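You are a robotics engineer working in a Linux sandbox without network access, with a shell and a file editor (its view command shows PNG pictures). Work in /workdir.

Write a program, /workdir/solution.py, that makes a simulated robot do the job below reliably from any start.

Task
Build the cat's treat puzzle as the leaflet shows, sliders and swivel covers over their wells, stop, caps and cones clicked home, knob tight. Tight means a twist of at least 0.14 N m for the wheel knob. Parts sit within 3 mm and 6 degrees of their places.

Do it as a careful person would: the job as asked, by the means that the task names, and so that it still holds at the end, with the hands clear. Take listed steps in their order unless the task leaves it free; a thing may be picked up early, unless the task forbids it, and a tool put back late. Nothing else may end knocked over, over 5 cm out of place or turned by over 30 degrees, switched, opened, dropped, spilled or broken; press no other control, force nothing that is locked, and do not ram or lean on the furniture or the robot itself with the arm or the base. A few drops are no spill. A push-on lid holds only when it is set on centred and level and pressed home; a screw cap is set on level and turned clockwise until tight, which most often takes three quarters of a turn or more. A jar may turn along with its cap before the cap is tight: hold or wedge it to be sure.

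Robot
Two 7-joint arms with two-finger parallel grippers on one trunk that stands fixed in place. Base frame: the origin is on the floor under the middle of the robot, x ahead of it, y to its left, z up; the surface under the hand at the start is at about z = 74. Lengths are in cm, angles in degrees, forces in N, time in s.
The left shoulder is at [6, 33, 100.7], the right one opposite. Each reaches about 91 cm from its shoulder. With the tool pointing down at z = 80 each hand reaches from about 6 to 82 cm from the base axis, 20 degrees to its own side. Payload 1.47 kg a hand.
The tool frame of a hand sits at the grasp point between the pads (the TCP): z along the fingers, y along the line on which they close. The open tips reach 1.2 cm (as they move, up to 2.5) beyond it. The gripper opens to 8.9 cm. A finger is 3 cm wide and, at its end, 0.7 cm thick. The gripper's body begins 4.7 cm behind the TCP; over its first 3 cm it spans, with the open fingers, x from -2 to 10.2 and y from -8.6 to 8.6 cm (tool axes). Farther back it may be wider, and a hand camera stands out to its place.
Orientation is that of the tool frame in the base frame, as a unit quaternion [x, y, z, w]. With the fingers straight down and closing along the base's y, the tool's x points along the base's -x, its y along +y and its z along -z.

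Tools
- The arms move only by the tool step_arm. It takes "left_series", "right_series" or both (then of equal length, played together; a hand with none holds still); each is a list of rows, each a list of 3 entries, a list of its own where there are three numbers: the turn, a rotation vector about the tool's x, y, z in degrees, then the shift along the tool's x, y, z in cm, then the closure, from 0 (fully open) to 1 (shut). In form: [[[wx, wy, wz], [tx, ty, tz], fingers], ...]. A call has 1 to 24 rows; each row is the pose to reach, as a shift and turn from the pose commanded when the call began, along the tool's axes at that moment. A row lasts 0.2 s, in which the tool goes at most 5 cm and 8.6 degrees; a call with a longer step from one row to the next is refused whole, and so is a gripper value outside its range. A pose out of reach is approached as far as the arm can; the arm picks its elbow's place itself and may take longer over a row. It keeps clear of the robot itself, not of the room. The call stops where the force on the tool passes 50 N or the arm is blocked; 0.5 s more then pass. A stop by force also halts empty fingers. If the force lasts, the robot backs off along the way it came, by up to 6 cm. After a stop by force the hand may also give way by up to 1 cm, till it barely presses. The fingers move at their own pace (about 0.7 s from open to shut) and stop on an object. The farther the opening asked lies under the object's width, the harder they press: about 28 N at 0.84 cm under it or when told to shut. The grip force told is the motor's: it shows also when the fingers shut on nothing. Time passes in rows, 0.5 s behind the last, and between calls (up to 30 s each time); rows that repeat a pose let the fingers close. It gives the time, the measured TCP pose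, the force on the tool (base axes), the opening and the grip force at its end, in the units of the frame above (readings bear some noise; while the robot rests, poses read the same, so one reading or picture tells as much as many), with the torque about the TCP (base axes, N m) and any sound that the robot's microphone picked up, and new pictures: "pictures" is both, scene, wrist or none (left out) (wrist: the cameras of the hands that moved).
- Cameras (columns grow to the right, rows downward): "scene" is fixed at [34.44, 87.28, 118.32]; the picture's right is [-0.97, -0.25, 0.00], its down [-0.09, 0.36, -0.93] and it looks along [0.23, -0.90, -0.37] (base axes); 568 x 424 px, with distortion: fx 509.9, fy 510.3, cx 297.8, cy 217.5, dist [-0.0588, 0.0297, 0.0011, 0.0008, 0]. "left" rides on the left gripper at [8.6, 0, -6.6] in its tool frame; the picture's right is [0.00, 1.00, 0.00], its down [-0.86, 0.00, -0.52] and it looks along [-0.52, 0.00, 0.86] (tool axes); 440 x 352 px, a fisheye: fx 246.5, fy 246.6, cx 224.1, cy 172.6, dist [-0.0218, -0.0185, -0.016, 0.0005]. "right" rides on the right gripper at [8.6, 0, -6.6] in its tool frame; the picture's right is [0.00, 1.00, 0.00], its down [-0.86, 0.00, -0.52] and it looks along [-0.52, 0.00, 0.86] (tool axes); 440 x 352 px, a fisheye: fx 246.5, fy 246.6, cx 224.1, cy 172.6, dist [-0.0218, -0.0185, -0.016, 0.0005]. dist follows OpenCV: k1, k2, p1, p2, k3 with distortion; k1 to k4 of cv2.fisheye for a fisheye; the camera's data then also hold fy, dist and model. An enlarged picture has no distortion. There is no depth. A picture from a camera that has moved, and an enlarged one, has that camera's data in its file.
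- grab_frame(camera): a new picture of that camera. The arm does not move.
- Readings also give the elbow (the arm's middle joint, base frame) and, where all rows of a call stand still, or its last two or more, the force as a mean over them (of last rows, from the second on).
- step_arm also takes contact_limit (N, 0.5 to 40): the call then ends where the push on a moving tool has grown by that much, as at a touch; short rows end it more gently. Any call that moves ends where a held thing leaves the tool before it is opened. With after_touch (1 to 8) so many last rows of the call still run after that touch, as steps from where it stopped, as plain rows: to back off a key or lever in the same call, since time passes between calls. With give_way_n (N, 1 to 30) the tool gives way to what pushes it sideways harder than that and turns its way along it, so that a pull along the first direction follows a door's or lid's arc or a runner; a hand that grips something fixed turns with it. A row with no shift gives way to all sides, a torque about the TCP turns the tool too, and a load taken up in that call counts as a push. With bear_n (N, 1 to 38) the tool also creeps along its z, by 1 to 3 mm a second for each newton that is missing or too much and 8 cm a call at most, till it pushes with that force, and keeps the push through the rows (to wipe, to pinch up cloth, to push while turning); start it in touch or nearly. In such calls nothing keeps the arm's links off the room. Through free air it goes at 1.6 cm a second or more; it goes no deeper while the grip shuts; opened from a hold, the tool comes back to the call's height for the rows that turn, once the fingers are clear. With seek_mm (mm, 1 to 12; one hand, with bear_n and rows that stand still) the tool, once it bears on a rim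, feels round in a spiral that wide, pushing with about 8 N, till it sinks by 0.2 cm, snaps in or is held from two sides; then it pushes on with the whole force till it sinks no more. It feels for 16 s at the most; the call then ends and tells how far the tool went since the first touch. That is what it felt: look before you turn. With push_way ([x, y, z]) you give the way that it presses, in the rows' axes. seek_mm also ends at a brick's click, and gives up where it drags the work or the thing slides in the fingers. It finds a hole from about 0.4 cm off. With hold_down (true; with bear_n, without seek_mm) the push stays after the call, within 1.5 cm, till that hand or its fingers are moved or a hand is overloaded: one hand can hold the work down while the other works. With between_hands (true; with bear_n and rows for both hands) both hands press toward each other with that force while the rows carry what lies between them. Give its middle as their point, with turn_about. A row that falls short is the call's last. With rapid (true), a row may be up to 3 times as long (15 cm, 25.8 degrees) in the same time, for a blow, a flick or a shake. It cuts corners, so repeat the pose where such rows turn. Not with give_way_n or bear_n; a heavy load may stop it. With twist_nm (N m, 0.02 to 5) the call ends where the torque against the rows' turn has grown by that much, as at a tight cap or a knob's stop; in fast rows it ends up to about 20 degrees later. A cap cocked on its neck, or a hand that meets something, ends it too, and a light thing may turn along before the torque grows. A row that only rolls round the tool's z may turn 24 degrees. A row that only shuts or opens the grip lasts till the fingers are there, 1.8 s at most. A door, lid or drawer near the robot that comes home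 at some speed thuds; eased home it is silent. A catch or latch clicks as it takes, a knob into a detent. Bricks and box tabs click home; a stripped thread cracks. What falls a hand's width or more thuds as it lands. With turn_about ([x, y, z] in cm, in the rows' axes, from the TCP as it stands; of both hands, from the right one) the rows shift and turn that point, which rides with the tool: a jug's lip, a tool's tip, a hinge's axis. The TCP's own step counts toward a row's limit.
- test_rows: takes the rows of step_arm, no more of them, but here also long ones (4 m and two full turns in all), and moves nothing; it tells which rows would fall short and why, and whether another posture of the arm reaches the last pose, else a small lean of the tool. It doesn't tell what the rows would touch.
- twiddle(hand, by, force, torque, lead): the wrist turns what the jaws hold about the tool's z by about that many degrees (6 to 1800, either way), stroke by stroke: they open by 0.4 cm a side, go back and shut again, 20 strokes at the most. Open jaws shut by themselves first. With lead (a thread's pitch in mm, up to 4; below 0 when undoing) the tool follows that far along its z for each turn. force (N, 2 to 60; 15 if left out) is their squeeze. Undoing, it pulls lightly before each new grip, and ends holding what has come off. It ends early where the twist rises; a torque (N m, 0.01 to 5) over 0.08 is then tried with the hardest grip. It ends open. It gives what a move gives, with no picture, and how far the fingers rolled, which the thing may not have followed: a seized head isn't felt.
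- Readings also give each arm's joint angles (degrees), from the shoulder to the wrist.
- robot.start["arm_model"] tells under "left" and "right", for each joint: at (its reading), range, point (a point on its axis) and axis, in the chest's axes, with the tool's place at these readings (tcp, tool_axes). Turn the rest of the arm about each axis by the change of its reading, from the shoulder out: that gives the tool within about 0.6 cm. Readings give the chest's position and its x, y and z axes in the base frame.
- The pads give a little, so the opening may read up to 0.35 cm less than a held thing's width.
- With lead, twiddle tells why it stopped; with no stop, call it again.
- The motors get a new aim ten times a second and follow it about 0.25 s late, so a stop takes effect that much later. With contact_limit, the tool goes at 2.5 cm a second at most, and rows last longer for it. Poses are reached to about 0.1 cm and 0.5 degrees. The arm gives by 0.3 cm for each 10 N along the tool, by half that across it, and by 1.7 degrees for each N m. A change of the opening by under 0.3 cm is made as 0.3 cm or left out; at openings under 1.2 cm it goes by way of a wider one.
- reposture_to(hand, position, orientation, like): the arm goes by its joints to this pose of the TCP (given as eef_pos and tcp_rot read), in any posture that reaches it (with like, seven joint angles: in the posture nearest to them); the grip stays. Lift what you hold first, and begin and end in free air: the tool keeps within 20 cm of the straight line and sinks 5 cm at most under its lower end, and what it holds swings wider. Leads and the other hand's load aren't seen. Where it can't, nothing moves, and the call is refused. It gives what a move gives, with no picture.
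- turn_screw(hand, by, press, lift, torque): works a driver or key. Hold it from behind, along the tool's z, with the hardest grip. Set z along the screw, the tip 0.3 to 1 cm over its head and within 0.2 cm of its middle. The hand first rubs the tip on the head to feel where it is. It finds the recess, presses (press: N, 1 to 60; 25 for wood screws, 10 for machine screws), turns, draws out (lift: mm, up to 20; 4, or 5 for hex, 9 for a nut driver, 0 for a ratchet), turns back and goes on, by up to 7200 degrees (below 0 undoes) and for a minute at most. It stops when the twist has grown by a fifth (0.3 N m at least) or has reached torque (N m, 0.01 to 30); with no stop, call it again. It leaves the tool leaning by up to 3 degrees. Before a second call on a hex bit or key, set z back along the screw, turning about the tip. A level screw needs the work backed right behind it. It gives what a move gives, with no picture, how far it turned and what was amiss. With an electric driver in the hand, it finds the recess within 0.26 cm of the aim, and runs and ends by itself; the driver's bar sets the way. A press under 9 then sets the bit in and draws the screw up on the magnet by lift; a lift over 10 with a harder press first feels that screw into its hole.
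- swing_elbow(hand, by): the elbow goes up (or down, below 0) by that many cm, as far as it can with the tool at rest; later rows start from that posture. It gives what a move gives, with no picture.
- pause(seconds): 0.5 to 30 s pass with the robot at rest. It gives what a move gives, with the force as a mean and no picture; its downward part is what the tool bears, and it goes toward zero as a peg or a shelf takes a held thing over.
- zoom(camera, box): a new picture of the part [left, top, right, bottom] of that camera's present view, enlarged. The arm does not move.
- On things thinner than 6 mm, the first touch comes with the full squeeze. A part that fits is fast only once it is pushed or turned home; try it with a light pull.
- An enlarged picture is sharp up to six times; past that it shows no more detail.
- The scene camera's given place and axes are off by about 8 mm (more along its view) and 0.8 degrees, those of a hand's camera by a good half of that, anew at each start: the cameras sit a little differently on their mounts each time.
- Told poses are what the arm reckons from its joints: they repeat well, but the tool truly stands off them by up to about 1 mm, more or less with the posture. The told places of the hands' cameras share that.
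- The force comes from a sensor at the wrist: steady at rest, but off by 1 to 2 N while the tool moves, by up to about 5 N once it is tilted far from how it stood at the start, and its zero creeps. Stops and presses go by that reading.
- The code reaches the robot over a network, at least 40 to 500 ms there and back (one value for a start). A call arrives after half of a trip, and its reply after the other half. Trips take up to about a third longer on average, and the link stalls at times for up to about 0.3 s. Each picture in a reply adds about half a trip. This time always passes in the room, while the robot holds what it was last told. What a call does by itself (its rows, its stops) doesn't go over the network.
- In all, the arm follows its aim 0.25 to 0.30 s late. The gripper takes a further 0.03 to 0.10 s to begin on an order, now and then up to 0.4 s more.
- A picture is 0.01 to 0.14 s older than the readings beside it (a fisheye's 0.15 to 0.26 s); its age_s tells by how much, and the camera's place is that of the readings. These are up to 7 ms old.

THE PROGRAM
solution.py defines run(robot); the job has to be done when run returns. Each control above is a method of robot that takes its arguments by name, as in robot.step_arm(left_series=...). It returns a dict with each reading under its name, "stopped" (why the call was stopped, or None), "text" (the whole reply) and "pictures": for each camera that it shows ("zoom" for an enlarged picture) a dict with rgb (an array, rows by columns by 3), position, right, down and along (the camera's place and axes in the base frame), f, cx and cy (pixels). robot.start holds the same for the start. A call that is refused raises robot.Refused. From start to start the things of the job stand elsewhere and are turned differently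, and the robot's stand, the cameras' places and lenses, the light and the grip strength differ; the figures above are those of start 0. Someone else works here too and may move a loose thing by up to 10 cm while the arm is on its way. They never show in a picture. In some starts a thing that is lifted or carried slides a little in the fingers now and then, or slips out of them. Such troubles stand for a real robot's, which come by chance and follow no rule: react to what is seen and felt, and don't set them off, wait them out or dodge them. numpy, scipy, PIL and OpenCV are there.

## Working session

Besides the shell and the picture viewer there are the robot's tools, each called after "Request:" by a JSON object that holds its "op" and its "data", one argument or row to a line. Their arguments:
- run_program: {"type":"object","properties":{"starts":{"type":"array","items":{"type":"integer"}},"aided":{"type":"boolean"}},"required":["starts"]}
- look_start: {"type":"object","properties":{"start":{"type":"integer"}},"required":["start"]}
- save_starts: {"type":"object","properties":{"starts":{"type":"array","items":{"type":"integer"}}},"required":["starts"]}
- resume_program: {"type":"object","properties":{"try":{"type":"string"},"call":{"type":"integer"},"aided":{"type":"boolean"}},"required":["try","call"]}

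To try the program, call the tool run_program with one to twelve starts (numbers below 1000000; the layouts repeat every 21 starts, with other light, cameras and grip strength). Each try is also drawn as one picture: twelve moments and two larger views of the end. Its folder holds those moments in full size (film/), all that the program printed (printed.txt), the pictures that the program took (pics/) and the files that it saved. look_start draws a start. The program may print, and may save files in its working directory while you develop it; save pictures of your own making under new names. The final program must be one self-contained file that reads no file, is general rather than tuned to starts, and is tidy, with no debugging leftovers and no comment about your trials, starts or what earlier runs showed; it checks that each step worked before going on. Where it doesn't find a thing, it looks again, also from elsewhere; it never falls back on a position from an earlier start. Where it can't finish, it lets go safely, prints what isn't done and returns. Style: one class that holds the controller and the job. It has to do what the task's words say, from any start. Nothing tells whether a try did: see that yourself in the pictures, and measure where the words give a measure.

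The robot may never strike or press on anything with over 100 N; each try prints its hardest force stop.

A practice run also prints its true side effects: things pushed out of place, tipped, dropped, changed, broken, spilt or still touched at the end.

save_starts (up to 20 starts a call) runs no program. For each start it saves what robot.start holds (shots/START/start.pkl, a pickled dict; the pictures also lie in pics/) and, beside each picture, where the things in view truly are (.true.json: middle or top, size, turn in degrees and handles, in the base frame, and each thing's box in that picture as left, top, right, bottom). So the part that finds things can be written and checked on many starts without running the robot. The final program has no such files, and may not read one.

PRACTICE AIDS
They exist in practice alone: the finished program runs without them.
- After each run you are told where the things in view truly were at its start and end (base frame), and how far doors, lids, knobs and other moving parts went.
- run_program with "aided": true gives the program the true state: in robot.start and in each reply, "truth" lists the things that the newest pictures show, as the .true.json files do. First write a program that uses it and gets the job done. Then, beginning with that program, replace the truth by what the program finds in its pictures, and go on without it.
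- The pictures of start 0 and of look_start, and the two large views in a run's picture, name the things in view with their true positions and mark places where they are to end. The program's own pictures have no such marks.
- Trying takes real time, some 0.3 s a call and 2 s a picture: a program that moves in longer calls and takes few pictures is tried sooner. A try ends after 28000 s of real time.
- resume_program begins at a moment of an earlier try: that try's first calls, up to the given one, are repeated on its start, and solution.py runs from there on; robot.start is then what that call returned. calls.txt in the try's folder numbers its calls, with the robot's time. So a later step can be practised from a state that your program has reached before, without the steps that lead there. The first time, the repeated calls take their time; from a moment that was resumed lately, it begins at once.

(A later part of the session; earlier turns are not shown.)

```bash
cd /workdir; ls; wc -l dev/core.py dev/find.py dev/plan.py dev/job.py; tail -60 runs/018_start9/log.txt | cut -c1-260
```

```text
dev
dev_backup_016
pics
runs
shots
solution.py
start0
v
   489 dev/core.py
   283 dev/find.py
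   152 dev/plan.py
   934 dev/job.py
  1858 total
 parked left [32 -6 -3 119 -0 67 -151]
 parked right [75 -43 -40 121 -26 94 -139]
 >> survey #2
 parked left [10 18 18 94 -8 44 5]
 #21 r step contact=3 [47.21 -23.93 76.47] F [0.0 0.1 0.1] Tz 0.00 gap 0.00 TOUCH 
calib right z 74.04 [0.14 0.22 -0.10][0.3 0.1 0.3] [49.29 -5.54 76.24]
 parked right [8 9 10 116 28 59 -105]
 #33 l step contact=3 [49.56 26.08 76.43] F [-0.1 0.3 0.5] Tz 0.02 gap 0.00 TOUCH 
calib left z 74.00 [-0.02 0.16 0.09][-0.3 -0.3 -0.1] [49.28 -5.54 76.20]
stock 19 hat(74,-46)0.96 con(56,-35)0.95 hat(89,-27)0.95 con(75,-20)0.93 sto(60,-27)0.90 kno(41,-26)0.90 con(34,-35)0.90 whe(56,-50)0.89 con(51,-28)0.87 yel(71,5)0.86 cov(48,14)0.86 cap(61,14)0.85 cov(76,33)0.85 red(42,26)0.85 cov(73,14)0.83 gre(57,29)0.82 cap
 inspect #47 left [87.57 26.82 75.32] moved [-0.06 -0.13 0.02] score 0.97 tilt 0
 #49 l step contact=7 [85.93 27.68 82.75] F [-0.7 -0.1 -0.4] Tz 0.04 gap 2.36  
 #50 l step contact=6 [85.96 27.64 78.82] F [-0.7 -0.1 -0.6] Tz 0.04 gap 2.36  
!! grasp #51 RuntimeError('the fingers did not close on the blue slider')
  elbow #55 swing left [-5 39 128] [-160 34 157 130 -13 78 -0]
  elbow #57 swing left [-6 39 127] [-161 37 157 128 -13 87 1]
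 parked left [-20 64 34 69 -18 19 -26]
  hole hat 0.89 False
 inspect #62 right [88.94 -27.06 75.44] moved [-0.06 -0.20 0.03] score 0.99 tilt 1
 #64 r step contact=6 [88.22 -27.52 77.97] F [-0.5 0.7 -1.2] Tz -0.08 gap 5.59  
 picked right final pitch 41 cost 10.9 gap 4.22 [-6 69 14 54 21 24 -51]
 >> put_aside #66
 #67 r step contact=15 [88.28 -27.50 83.52] F [-0.4 0.7 -1.5] Tz -0.09 gap 4.22  
  elbow #70 swing right [28 -26 120] [22 41 -22 98 -45 16 82]
 #73 r step contact=5 [64.04 -35.20 78.80] F [-0.6 -1.1 0.7] Tz 0.06 gap 4.22  
 #74 r step contact=3 [64.04 -35.30 77.99] F [-0.3 -0.8 1.2] Tz 0.04 gap 4.22 TOUCH 
END calls 76 real 171 cpu 20
```

```bash
cd /workdir; cat dev/core.py
```

```text
"""Builds the cat's treat puzzle with two arms and their hand cameras.

Lengths are in cm, angles in degrees, poses are 4 x 4 matrices in the base frame.
"""
from contextlib import suppress
from functools import lru_cache
from itertools import dropwhile, product, takewhile
from types import SimpleNamespace as Record

import cv2
import numpy as np
from numpy.linalg import inv, norm
from scipy import fft
from scipy.optimize import least_squares
from scipy.spatial import ConvexHull
from scipy.spatial.transform import Rotation

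HANDS = ("left", "right")
SIDE = {"left": 1, "right": -1}
TABLE_Z = 74.0
FULL_GAP = 8.88
UP = np.array([0.0, 0.0, 1.0])
GIVE = np.array([0.018, 0.018, 0.04])  # how far the arm gives for each newton
THREAD_PITCH = 0.15
TIGHT = 0.25  # N m, with a margin over the 0.14 that the knob needs


# ---------------------------------------------------------------- poses

def rot(axis, degrees):
    return Rotation.from_euler(axis, degrees, degrees=True).as_matrix()


def rigid(point=(0, 0, 0), turn=None):
    pose = np.eye(4)
    pose[:3, 3] = point
    if turn is not None:
        pose[:3, :3] = turn
    return pose


def flat(x, y, z, yaw=0.0):
    return rigid((x, y, z), rot("z", yaw))


def raised(pose, height):
    return rigid(UP * height) @ pose


def swung(pose, point, degrees):
    """The pose turned about the upright line through a point."""
    return flat(*point, degrees) @ rigid(-point) @ pose


def tilt_of(pose):
    return np.degrees(np.arccos(np.clip(pose[2, 2], -1, 1)))


def is_upright(pose):
    return tilt_of(pose) < 38


def spin_of(pose):
    """The turn about its own axis that a part had before it was tipped about a level x axis."""
    return azimuth(pose[2, [1, 0]])


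def apply(pose, points):
    return np.asarray(points, float) @ pose[:3, :3].T + pose[:3, 3]


def nudged(pose, step, axes=np.eye(3)):
    """The pose shifted (cm) and turned (radians) about its own origin, along the given axes."""
    turn = Rotation.from_rotvec(axes @ step[3:]).as_matrix()
    return rigid(pose[:3, 3] + axes @ step[:3], turn @ pose[:3, :3])


def difference(pose, origin, axes=np.eye(3)):
    """The step by which `origin` has to be nudged to become `pose`."""
    turn = Rotation.from_matrix(pose[:3, :3] @ origin[:3, :3].T).as_rotvec()
    return np.r_[(pose[:3, 3] - origin[:3, 3]) @ axes, turn @ axes]


def wrap(degrees, period=360.0):
    return (degrees + period / 2) % period - period / 2


def azimuth(vector):
    return np.degrees(np.arctan2(vector[1], vector[0]))


def angle_between(a, b):
    return np.degrees(Rotation.from_matrix(a[:3, :3].T @ b[:3, :3]).magnitude())


def hand_turn(heading, pitch):
    """Tool axes with the camera on the side of `heading` and the fingers pitched toward that side."""
    return rot("z", heading) @ np.diag([1.0, -1.0, -1.0]) @ rot("y", pitch)


def heading_of(tool):
    return azimuth(tool[:3, 1]) + 90


def pitch_of(tool):
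    return np.degrees(np.arcsin(tool[2, 0]))


# ---------------------------------------------------------------- shapes

def circle(x, y, z, radius, count=32):
    angles = (np.arange(count) + 0.5) * 2 * np.pi / count
    return np.stack([x + radius * np.cos(angles), y + radius * np.sin(angles), np.full(count, z)], -1)


def lathe(x, y, profile, count=32):
    return np.vstack([circle(x, y, z, radius, count) for radius, z in profile])


def rounded(radius, foot, top, fillet):
    """Profile of a cylinder with a rounded top edge."""
    arc = np.radians([0, 30, 60, 90])
    return [(radius, foot)] + list(zip(radius - fillet * (1 - np.cos(arc)), top - fillet * (1 - np.sin(arc))))


def box(xs, ys, zs):
    return np.array(list(product(xs, ys, zs)), float)


def rounded_box(half_x, half_y, foot, top, corner, fillet):
    return np.vstack([lathe(sx * (half_x - corner), sy * (half_y - corner), rounded(corner, foot, top, fillet), 16)
                      for sx, sy in product((-1, 1), repeat=2)])


def make_shape(solids, rims=(), step=0.2):
    """A union of convex solids and rims of holes (loop, normal), with sample points along all edges."""
    planes, edges = [], []
    for index, points in enumerate(solids):
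        hull = ConvexHull(points)
        normals = hull.equations[:, :3]
        planes.append(np.unique(np.round(hull.equations, 6), axis=0))
        for face, (corners, neighbours) in enumerate(zip(hull.simplices, hull.neighbors)):
            for j, other in enumerate(neighbours):
                if other > face and normals[face] @ normals[other] < 1 - 1e-7:
                    edges.append((points[corners[j - 1]], points[corners[j - 2]], normals[face], normals[other], index))
    for loop, normal in rims:
        edges += [(a, b, normal, normal, -1) for a, b in zip(loop, np.roll(loop, 1, 0))]
    start, end, left, right, owner = (np.array(column) for column in zip(*edges))
    length = norm(end - start, axis=1)
    count = np.maximum(1, np.round(length / step)).astype(int)
    edge = np.repeat(np.arange(len(edges)), count)
    along = np.concatenate([(np.arange(n) + 0.5) / n for n in count])[:, None]
    corners = np.vstack(solids)
    centre = (corners.min(0) + corners.max(0)) / 2
    return Record(
        solids=solids, planes=planes, corners=corners, centre=centre, radius=norm(corners - centre, axis=1).max(),
        balls=[(s.mean(0), norm(s - s.mean(0), axis=1).max()) for s in solids],
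        points=start[edge] + (end - start)[edge] * along, tangents=((end - start) / length[:, None])[edge],
        left=left[edge], right=right[edge], owner=owner[edge], weight=(length / count / step)[edge].clip(0, 1),
        sharp=((left * right).sum(1) < 0.75)[edge] | (owner[edge] < 0))


def hidden(shape, eye, points, owner=None, grow=-0.02):
    """Which of the points the shape hides from the eye (all in the shape's frame)."""
    result = np.zeros(len(points), bool)
    rays = points - eye
    rays = rays / norm(rays, axis=1, keepdims=True)
    for index, (planes, (middle, radius)) in enumerate(zip(shape.planes, shape.balls)):
        offset = middle - eye
        near = offset @ offset - (rays @ offset) ** 2 < (radius + 2 * abs(grow)) ** 2
        near &= ~result if owner is None else ~result & (owner != index)
        if not near.any():
            continue
        at_eye = planes[:, :3] @ eye + planes[:, 3] - grow
        at_point = points[near] @ planes[:, :3].T + planes[:, 3] - grow
        crossing = at_eye / np.where(at_eye == at_point, 1e-9, at_eye - at_point)
        enters = np.where((at_eye > 0) & (at_point <= 0), crossing, 0).max(1)
        leaves = np.where((at_eye <= 0) & (at_point > 0), crossing, 1).min(1)
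        result[near] = (enters < leaves) & ~((at_eye > 0) & (at_point > 0)).any(1)
    return result


# ---------------------------------------------------------------- the kit, as the leaflet shows it

BOARD_HEIGHT = 2.2
BOARD_HALF = (15.0, 10.5)
TRACK_Y = -7.53
TRACK_HEIGHT = 0.94
BAY_X = 8.76
SLIDER_WELLS = [(-11.8 + 5.2 * i, TRACK_Y) for i in range(4)]
COVER_WELLS = [(-12.2 + 4.8 * i, 4.4) for i in range(3)]
PINS = [(x, 8.4) for x, _ in COVER_WELLS]
RINGS = [(-11.8, -1.32), (-5.6, -1.32)]
PEGS = [(0.6 + 4.2 * i, -1.82) for i in range(4)]
POST = (7.8, 5.36)


def board_shape():
    solids = [box((-15, 15), (-10.5, 10.5), (-1.95, 0))]
    solids += [lathe(x, y, [(1.71, 0), (1.71, 0.49), (1.56, 0.64)]) for x, y in RINGS]
    solids += [lathe(x, y, [(0.4, 0), (0.4, 1.9), (0.3, 2.0)], 16) for x, y in PINS]
    solids += [lathe(x, y, [(0.455, 0), (0.455, 0.9), (0.355, 1.0)], 16) for x, y in PEGS]
    solids += [lathe(*POST, [(0.48, 0), (0.48, 2.7)], 16), lathe(*POST, [(0.375, 2.7), (0.375, 3.76)], 16)]
    for side in (-1, 1):
        lip, inner, outer = (TRACK_Y + side * half for half in (1.77, 2.27, 2.78))
        solids += [box((-14.6, 11.6), (inner, outer), (0, TRACK_HEIGHT)),
                   box((-14.13, 6.4), (lip, inner), (0.7, TRACK_HEIGHT))]
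    solids += [box(xs, (TRACK_Y - 2.27, TRACK_Y + 2.27), (0, TRACK_HEIGHT)) for xs in ((-14.6, -14.13), (11.12, 11.6))]
    rims = [(circle(x, y, 0, 1.295), UP) for x, y in SLIDER_WELLS + COVER_WELLS]
    rims += [(circle(x, y, 0.64, 1.295), UP) for x, y in RINGS]
    return make_shape(solids, rims, step=0.3)


BOARD = board_shape()
SHAPES = {
    "slider": make_shape([rounded_box(2.0, 2.2, 0, 0.57, 0.3, 0.07), lathe(0, 0, rounded(0.8, 0.57, 2.58, 0.23))]),
    "stop": make_shape([rounded_box(2.15, 2.2, 0, 0.98, 0.1, 0.07), rounded_box(1.3, 0.7, 0.98, 2.58, 0.16, 0.14)]),
    "cover": make_shape(
        [np.vstack([lathe(0, 0.2, rounded(1.9, 0, 0.67, 0.05)), lathe(0, 4.2, rounded(0.97, 0, 0.67, 0.05))]),
         lathe(0, 4.2, rounded(1.2, 0, 0.7, 0.05)), lathe(0, 0, rounded(0.7, 0.67, 2.39, 0.24))],
        [(circle(0, 4.2, 0.7, 0.445), UP)]),
    "cap": make_shape([lathe(0, 0, rounded(1.0, 0, 1.6, 0.17))]),
    "hat": make_shape([lathe(0, 0, rounded(2.1, 0, 2.8, 0.17))]),
    "cone": make_shape([lathe(0, 0, [(1.1, 0), (1.1, 1.8), (0.555, 3.77), (0.47, 3.92), (0.34, 3.98)])]),
    "wheel": make_shape([lathe(0, 0, [(4.1, 0), (4.1, 1.2)], 48), lathe(0, 0, [(1.3, 1.2), (1.3, 2.55)])],
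                        [(circle(0, 0, 1.2, 3.8, 48), UP), (circle(0, 0, 2.55, 0.555), UP)]),
    "knob": make_shape([lathe(0, 0, rounded(1.5, 0, 1.8, 0.18))]),
}

COLOURS = {  # log(red / green) and log(blue / green), less those of the table
    "wood": (0, 0), "grey": (-0.23, 0.36), "red": (0.85, 0.25), "yellow": (0.01, -1.0), "green": (-0.85, -0.22),
    "blue": (-0.73, 0.92), "orange": (0.38, -0.4), "purple": (0.12, 1.0), "teal": (-1.0, 0.39)}


def grounded(shape, turn):
    """The shape's pose when it is turned so, touches the ground and has its middle over the origin."""
    middle = turn @ shape.centre
    return rigid((-middle[0], -middle[1], -(shape.corners @ turn[2]).min()), turn)


def resting(shape, tilt, spin=0):
    """The shape's pose on the ground when it is spun about its axis and then tipped about x."""
    return grounded(shape, rot("x", tilt) @ rot("z", spin))


def make_kind(name, count, colour, patch, period, widths, floor, lies=False, wall=0.0, hole=0.0):
    """A kind of part.

    `patch` is the radius of its colour seen from above and `period` the turn that maps it onto itself (0: round).
    It is `widths` wide between the fingers (one: at any heading; two: across its y and its x), down to the height `floor`.
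    A drum, which can lie on its side, is straight up to the height `wall`; `lies` tells that it may do so from the outset.
    Where a drum's ends look alike, the lower one has a hole of the radius `hole`.
    """
    form = name.split()[-1]
    shape = SHAPES[form]
    upright, lying = resting(shape, 0), resting(shape, 90)
    return Record(name=name, form=form, shape=shape, count=count, colour=colour, patch=patch, period=period,
                  widths=widths, floor=floor, wall=wall, hole=hole, height=shape.corners[:, 2].max(),
                  pivot=(0, 4.2 if form == "cover" else 0, 0), bears=11 if period == 0 else 5,
                  usual=[upright] + lies * [lying], rests=[upright] + bool(wall) * [lying])


SLIDER_COLOURS = ("red", "yellow", "green", "blue")
KINDS = {kind.name: kind for kind in [
    *(make_kind(colour + " slider", 1, colour, 2.0, 180, (1.6,), 1.15) for colour in SLIDER_COLOURS),
    make_kind("stop", 1, "grey", 2.1, 180, (1.4, 2.6), 1.25),
    make_kind("cover", 3, "orange", 1.8, 360, (1.4,), 0.95),
    make_kind("cap", 3, "black", 1.0, 0, (2.0,), 0.3, wall=1.45, hole=0.42),
    make_kind("hat", 2, "purple", 2.0, 0, (4.2,), 1.2, wall=2.6, hole=1.75),
    make_kind("cone", 4, "teal", 1.3, 0, (2.2,), 0.4, wall=1.85, lies=True),
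    make_kind("wheel", 1, "grey", 3.8, 0, (2.6,), 1.45),
    make_kind("knob", 1, "red", 1.4, 0, (3.0,), 0.3, wall=1.6, hole=0.4)]}


def make_step(name, place, seat, entry, rests_at=0.0):
    """A part goes to `place` on the board, where its foot ends at the height `seat`.

    It first meets the board at the height `entry`, and stays `rests_at` over its seat until it is pressed or screwed home.
    """
    return Record(kind=KINDS[name], pose=flat(*place, seat), entry=entry, rests_at=rests_at)


STEPS = [
    *(make_step(colour + " slider", well, 0, TRACK_HEIGHT) for colour, well in zip(SLIDER_COLOURS, SLIDER_WELLS)),
    make_step("stop", (BAY_X, TRACK_Y), 0, TRACK_HEIGHT, 0.2),
    *(make_step("cover", (x, y - 4.2), 0, 2.0) for x, y in PINS),
    *(make_step("cap", pin, 0.78, 2.0, 0.25) for pin in PINS),
    *(make_step("hat", ring, 0, 0.64) for ring in RINGS),
    *(make_step("cone", peg, 0, 1.0, 0.25) for peg in PEGS),
    make_step("wheel", POST, 0, 3.76),
    make_step("knob", POST, 2.7, 3.76, 0.92)]


def is_in_place(step, pose):
    """Whether a pose on the board is well within what is allowed; parts that slide or swivel can be set more closely."""
    allowed = 0.2 if step.kind.form in ("slider", "cover") else 0.3
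    turn = wrap(azimuth(pose[:3, 0]), step.kind.period) if step.kind.period else 0
    return norm((pose - step.pose)[:2, 3]) < allowed and abs(turn) < 3.5


# ---------------------------------------------------------------- the hand

CAMERA = np.array([8.6, 0.0, -6.6])


def tip_depth(gap):
    """How far the finger tips reach beyond the TCP; they swing on links."""
    return np.sqrt(5.5 ** 2 - (gap / 2 - 0.9) ** 2) - 3.0


@lru_cache(maxsize=None)
def hand_shape(gap):
    """Fingers, links and palm as the hand's camera sees them; the first six solids are the finger ends."""
    tip, half = tip_depth(gap), max(gap / 2, 0.005)
    ends, rest = [], [box((-3.8, 3.8), (-5.5, 5.5), (-9, -5.6))]
    for side in (-1, 1):
        pad, blade, rib = (side * (half + depth) for depth in (0.22, 0.73, 1.37))
        ends += [box((-1.46, 1.46), (side * half, pad), (tip - 3.4, tip - 0.06)),
                 box((-1.5, 1.5), (pad, blade), (tip - 3.4, tip)),
                 box((-0.9, 0.9), (blade, rib), (tip - 3.4, tip - 1.17))]
        rest.append(np.vstack([box((-1.5, 1.5), (side * half, side * (half + 1.9)), (tip - 3.2,)),
                               box((-1.7, 1.7), (side * half, side * (half + 3.6)), (tip - 5.6,)),
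                               box((-1.9, 1.9), (side * 1.0, side * 5.5), (-7.0,))]))
    return make_shape(ends + rest, step=0.15)


# ---------------------------------------------------------------- pictures

def make_view(picture, tool, gap, mount):
    """A picture with its camera's pose; `mount` corrects the told pose, in the tool's frame."""
    axes = np.stack([picture["right"], picture["down"], picture["along"]], 1)
    rgb = cv2.GaussianBlur(picture["rgb"].astype(np.float32) / 255, (0, 0), 0.7)
    view = Record(
        rgb=rgb, lab=cv2.cvtColor(rgb, cv2.COLOR_RGB2Lab), size=np.array(rgb.shape[1::-1]),
        focal=np.array([picture["f"], picture.get("fy", picture["f"])]), middle=np.array([picture["cx"], picture["cy"]]),
        fisheye=picture.get("dist"), told=rigid(picture["position"], Rotation.from_matrix(axes).as_matrix()),
        tool=tool, hand=hand_shape(round(gap, 1)))
    view.grain = max(0.25, float(np.median(norm(np.diff(view.lab, axis=1), axis=2))))
    return remounted(view, mount)


def remounted(view, mount):
    return Record(**{**vars(view), "camera": view.tool @ mount @ inv(view.tool) @ view.told})


def project(view, points):
    local = apply(inv(view.camera), points)
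    if view.fisheye is None:
        return view.middle + view.focal * local[..., :2] / np.maximum(local[..., 2:], 1e-3)
    across = np.maximum(norm(local[..., :2], axis=-1), 1e-9)
    angle = np.minimum(np.arctan2(across, local[..., 2]), 1.3)
    bent = angle * (1 + sum(k * angle ** (2 * i + 2) for i, k in enumerate(view.fisheye[:4])))
    return view.middle + view.focal * local[..., :2] * (bent / across)[..., None]


def in_picture(view, pixels, border=4):
    inside = ((pixels > border) & (pixels < view.size - 1 - border)).all(-1)
    if view.fisheye is not None:
        angles = (pixels - view.middle) / view.focal
        inside &= (norm(angles, axis=-1) < 0.92) & (angles[..., 1] < 0.52)
    return inside


def sample(image, pixels):
    pixels = pixels.astype(np.float32)
    return cv2.remap(image, pixels[..., 0], pixels[..., 1], cv2.INTER_LINEAR, borderMode=cv2.BORDER_REPLICATE)


def blocked(view, points, blockers=(), grow=0.06):
    """Which points are out of the picture or behind the hand or another (shape, pose)."""
    result = ~in_picture(view, project(view, points))
    for shape, pose in [(view.hand, view.tool), *blockers]:
        back, open_ = inv(pose), np.flatnonzero(~result)
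        result[open_] = hidden(shape, apply(back, view.camera[:3, 3]), apply(back, points[open_]), grow=grow)
    return result


def visible_edges(view, shape, pose, blockers=()):
    """Indices of the shape's edge samples that the view shows as an outline or a crease."""
    eye = apply(inv(pose), view.camera[:3, 3])
    left, right = (((eye - shape.points) * normals).sum(1) > 0 for normals in (shape.left, shape.right))
    index = np.flatnonzero((left ^ right) | (left & right & shape.sharp))
    index = index[in_picture(view, project(view, apply(pose, shape.points[index])))]
    index = index[~hidden(shape, eye, shape.points[index], shape.owner[index])]
    if shape is view.hand:
        return index[(shape.owner[index] < 6) & (shape.points[index, 2] > shape.corners[:, 2].max() - 2.2)]
    return index[~blocked(view, apply(pose, shape.points[index]), blockers, grow=0.02)]


def edge_pixels(view, shape, pose, index):
    """The samples' places in space and in the picture, and the edges' normals there."""
    points = apply(pose, shape.points[index])
    pixels = project(view, points)
    along = project(view, points + 0.01 * shape.tangents[index] @ pose[:3, :3].T) - pixels
    along /= norm(along, axis=1, keepdims=True) + 1e-12
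    return points, pixels, along[:, ::-1] * [1, -1]


def pixels_per_cm(view, points):
    return view.focal[0] / np.median(norm(np.atleast_2d(points) - view.camera[:3, 3], axis=1))


LAB_WEIGHTS = np.float32([0.8, 1, 1])
FINE = (0.3, 0.2, 0.12, 0.08, 0.05, 0.05)
COARSE = (0.8, 0.6, 0.45) + FINE


def edge_profiles(view, pixels, normals, reach, pitch):
    """Edge strength along each normal, in units of the picture's grain."""
    count = int(np.ceil(reach / pitch)) + 2
    offsets = np.arange(-count, count + 1) * pitch
    lines = pixels[:, None] + offsets[:, None] * normals[:, None]
    sideways = (normals[:, ::-1] * [1, -1])[:, None]
    colours = sum(sample(view.lab, lines + shift * sideways) for shift in (-1.5, 0, 1.5)) / 3
    return offsets[1:-1], norm((colours[:, 2:] - colours[:, :-2]) * LAB_WEIGHTS, axis=2) / (2 * pitch * view.grain)


def nearest_edges(view, pixels, normals, reach):
    """Offset and strength of the most likely edge along each normal."""
    pitch = 0.5 if reach < 8 else 1.0
    offsets, strength = edge_profiles(view, pixels, normals, reach, pitch)
    middle = strength[:, 1:-1]
    peaks = (middle >= strength[:, :-2]) & (middle > strength[:, 2:])
    best = np.where(peaks, np.sqrt(middle) * np.exp(-(offsets[1:-1] / reach) ** 2), 0).argmax(1)
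    rows = np.arange(len(best))
    before, peak, after = (strength[rows, best + k] for k in range(3))
    fine = (0.5 * (before - after) / np.minimum(before - 2 * peak + after, -1e-6)).clip(-1, 1)
    return offsets[best + 1] + pitch * fine, np.where(peaks[rows, best], peak, 0)


def edge_equations(view, shape, pose, reach, axes=np.eye(3), blockers=()):
    """Normal equations for the step that brings the shape's edges onto the view's, and how many of them were found."""
    index = visible_edges(view, shape, pose, blockers)
    if len(index) < 5:
        return np.zeros((6, 6)), np.zeros(6), 0.0, 0.0
    points, pixels, normals = edge_pixels(view, shape, pose, index)
    scale = pixels_per_cm(view, points)
    span = max(2.0, reach * scale)
    offsets, strength = nearest_edges(view, pixels, normals, span)
    slope = np.stack([((project(view, points + 1e-3 * axis) - pixels) * normals).sum(1) / 1e-3 for axis in axes.T], 1)
    jacobian = np.hstack([slope, np.cross((points - pose[:3, 3]) @ axes, slope)])
    spread = max(0.6, span / 3)
    weight = shape.weight[index] * ((strength - 1.5) / 4).clip(0, 1) / (1 + (offsets / spread) ** 2) ** 2 / (2 * spread) ** 2
    found = shape.weight[index] @ ((strength > 2.5) & (np.abs(offsets) < max(0.9, 0.035 * scale)))
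    return jacobian.T @ (jacobian * weight[:, None]), jacobian.T @ (weight * offsets), found, shape.weight[index].sum()


def fit(views, shape, pose, sigma, reaches=FINE, axes=np.eye(3), blockers=(), prior=None):
    """Move a shape until its edges lie on the pictures' edges.

    `sigma` tells how far it may shift (cm) and turn (degrees) along `axes` from `prior`.
    Gives the pose, the share of the edges that were found, how many samples were in view, and how firmly they hold it.
    """
    prior = pose if prior is None else prior
    stiffness = 1 / np.maximum(np.r_[sigma[:3], np.radians(sigma[3:])], 1e-6) ** 2
    for reach in reaches:
        matrix, vector, found, seen = map(sum, zip(*[edge_equations(v, shape, pose, reach, axes, blockers) for v in views]))
        step = np.linalg.solve(matrix + np.diag(stiffness), vector - stiffness * difference(pose, prior, axes))
        pose = nudged(pose, step, axes)
    return Record(pose=pose, share=found / max(seen, 1e-6), seen=seen, firmness=matrix)


def edge_field(lab, grain):
    """Each pixel's edge direction as a complex number (at twice the angle), of length 0 to 1 by its strength."""
    dx, dy = (cv2.Sobel(lab, -1, *order) * (LAB_WEIGHTS / 8) for order in ((1, 0), (0, 1)))
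    field = (dx * dx - dy * dy).sum(2) + 2j * (dx * dy).sum(2)
    power = np.abs(field) + 1e-9
    return field / power * np.sqrt(power) / (np.sqrt(power) + 6 * grain)


def best_shift(view, shape, pose, reach, blockers=(), keep_height=True):
    """Slide a shape across the picture by up to `reach` cm to where its edges match best: (score, pose)."""
    index = visible_edges(view, shape, pose, blockers)
    if len(index) < 5:
        return 0.0, pose
    points, pixels, normals = edge_pixels(view, shape, pose, index)
    if not hasattr(view, "field"):
        view.field = edge_field(view.lab, view.grain).astype(np.complex64)
    span = int(np.ceil(reach * pixels_per_cm(view, points)))
    field = np.pad(view.field, span)
    wanted = (normals[:, 0] - 1j * normals[:, 1]) ** 2 * shape.weight[index]
    scores = sum(field[v:v + 2 * span + 1, u:u + 2 * span + 1] * np.complex64(w)
                 for (u, v), w in zip(np.round(pixels).astype(int), wanted)).real
    row, column = np.unravel_index(scores.argmax(), scores.shape)
    middle = points.mean(0)
    ways = np.eye(3)[:2] if keep_height else view.camera[:3, :2].T
    slope = (project(view, middle + 0.01 * ways) - project(view, middle)).T / 0.01
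    shift = np.linalg.solve(slope, [column - span, row - span]) @ ways
    return scores[row, column] / shape.weight[index].sum(), rigid(shift) @ pose
```

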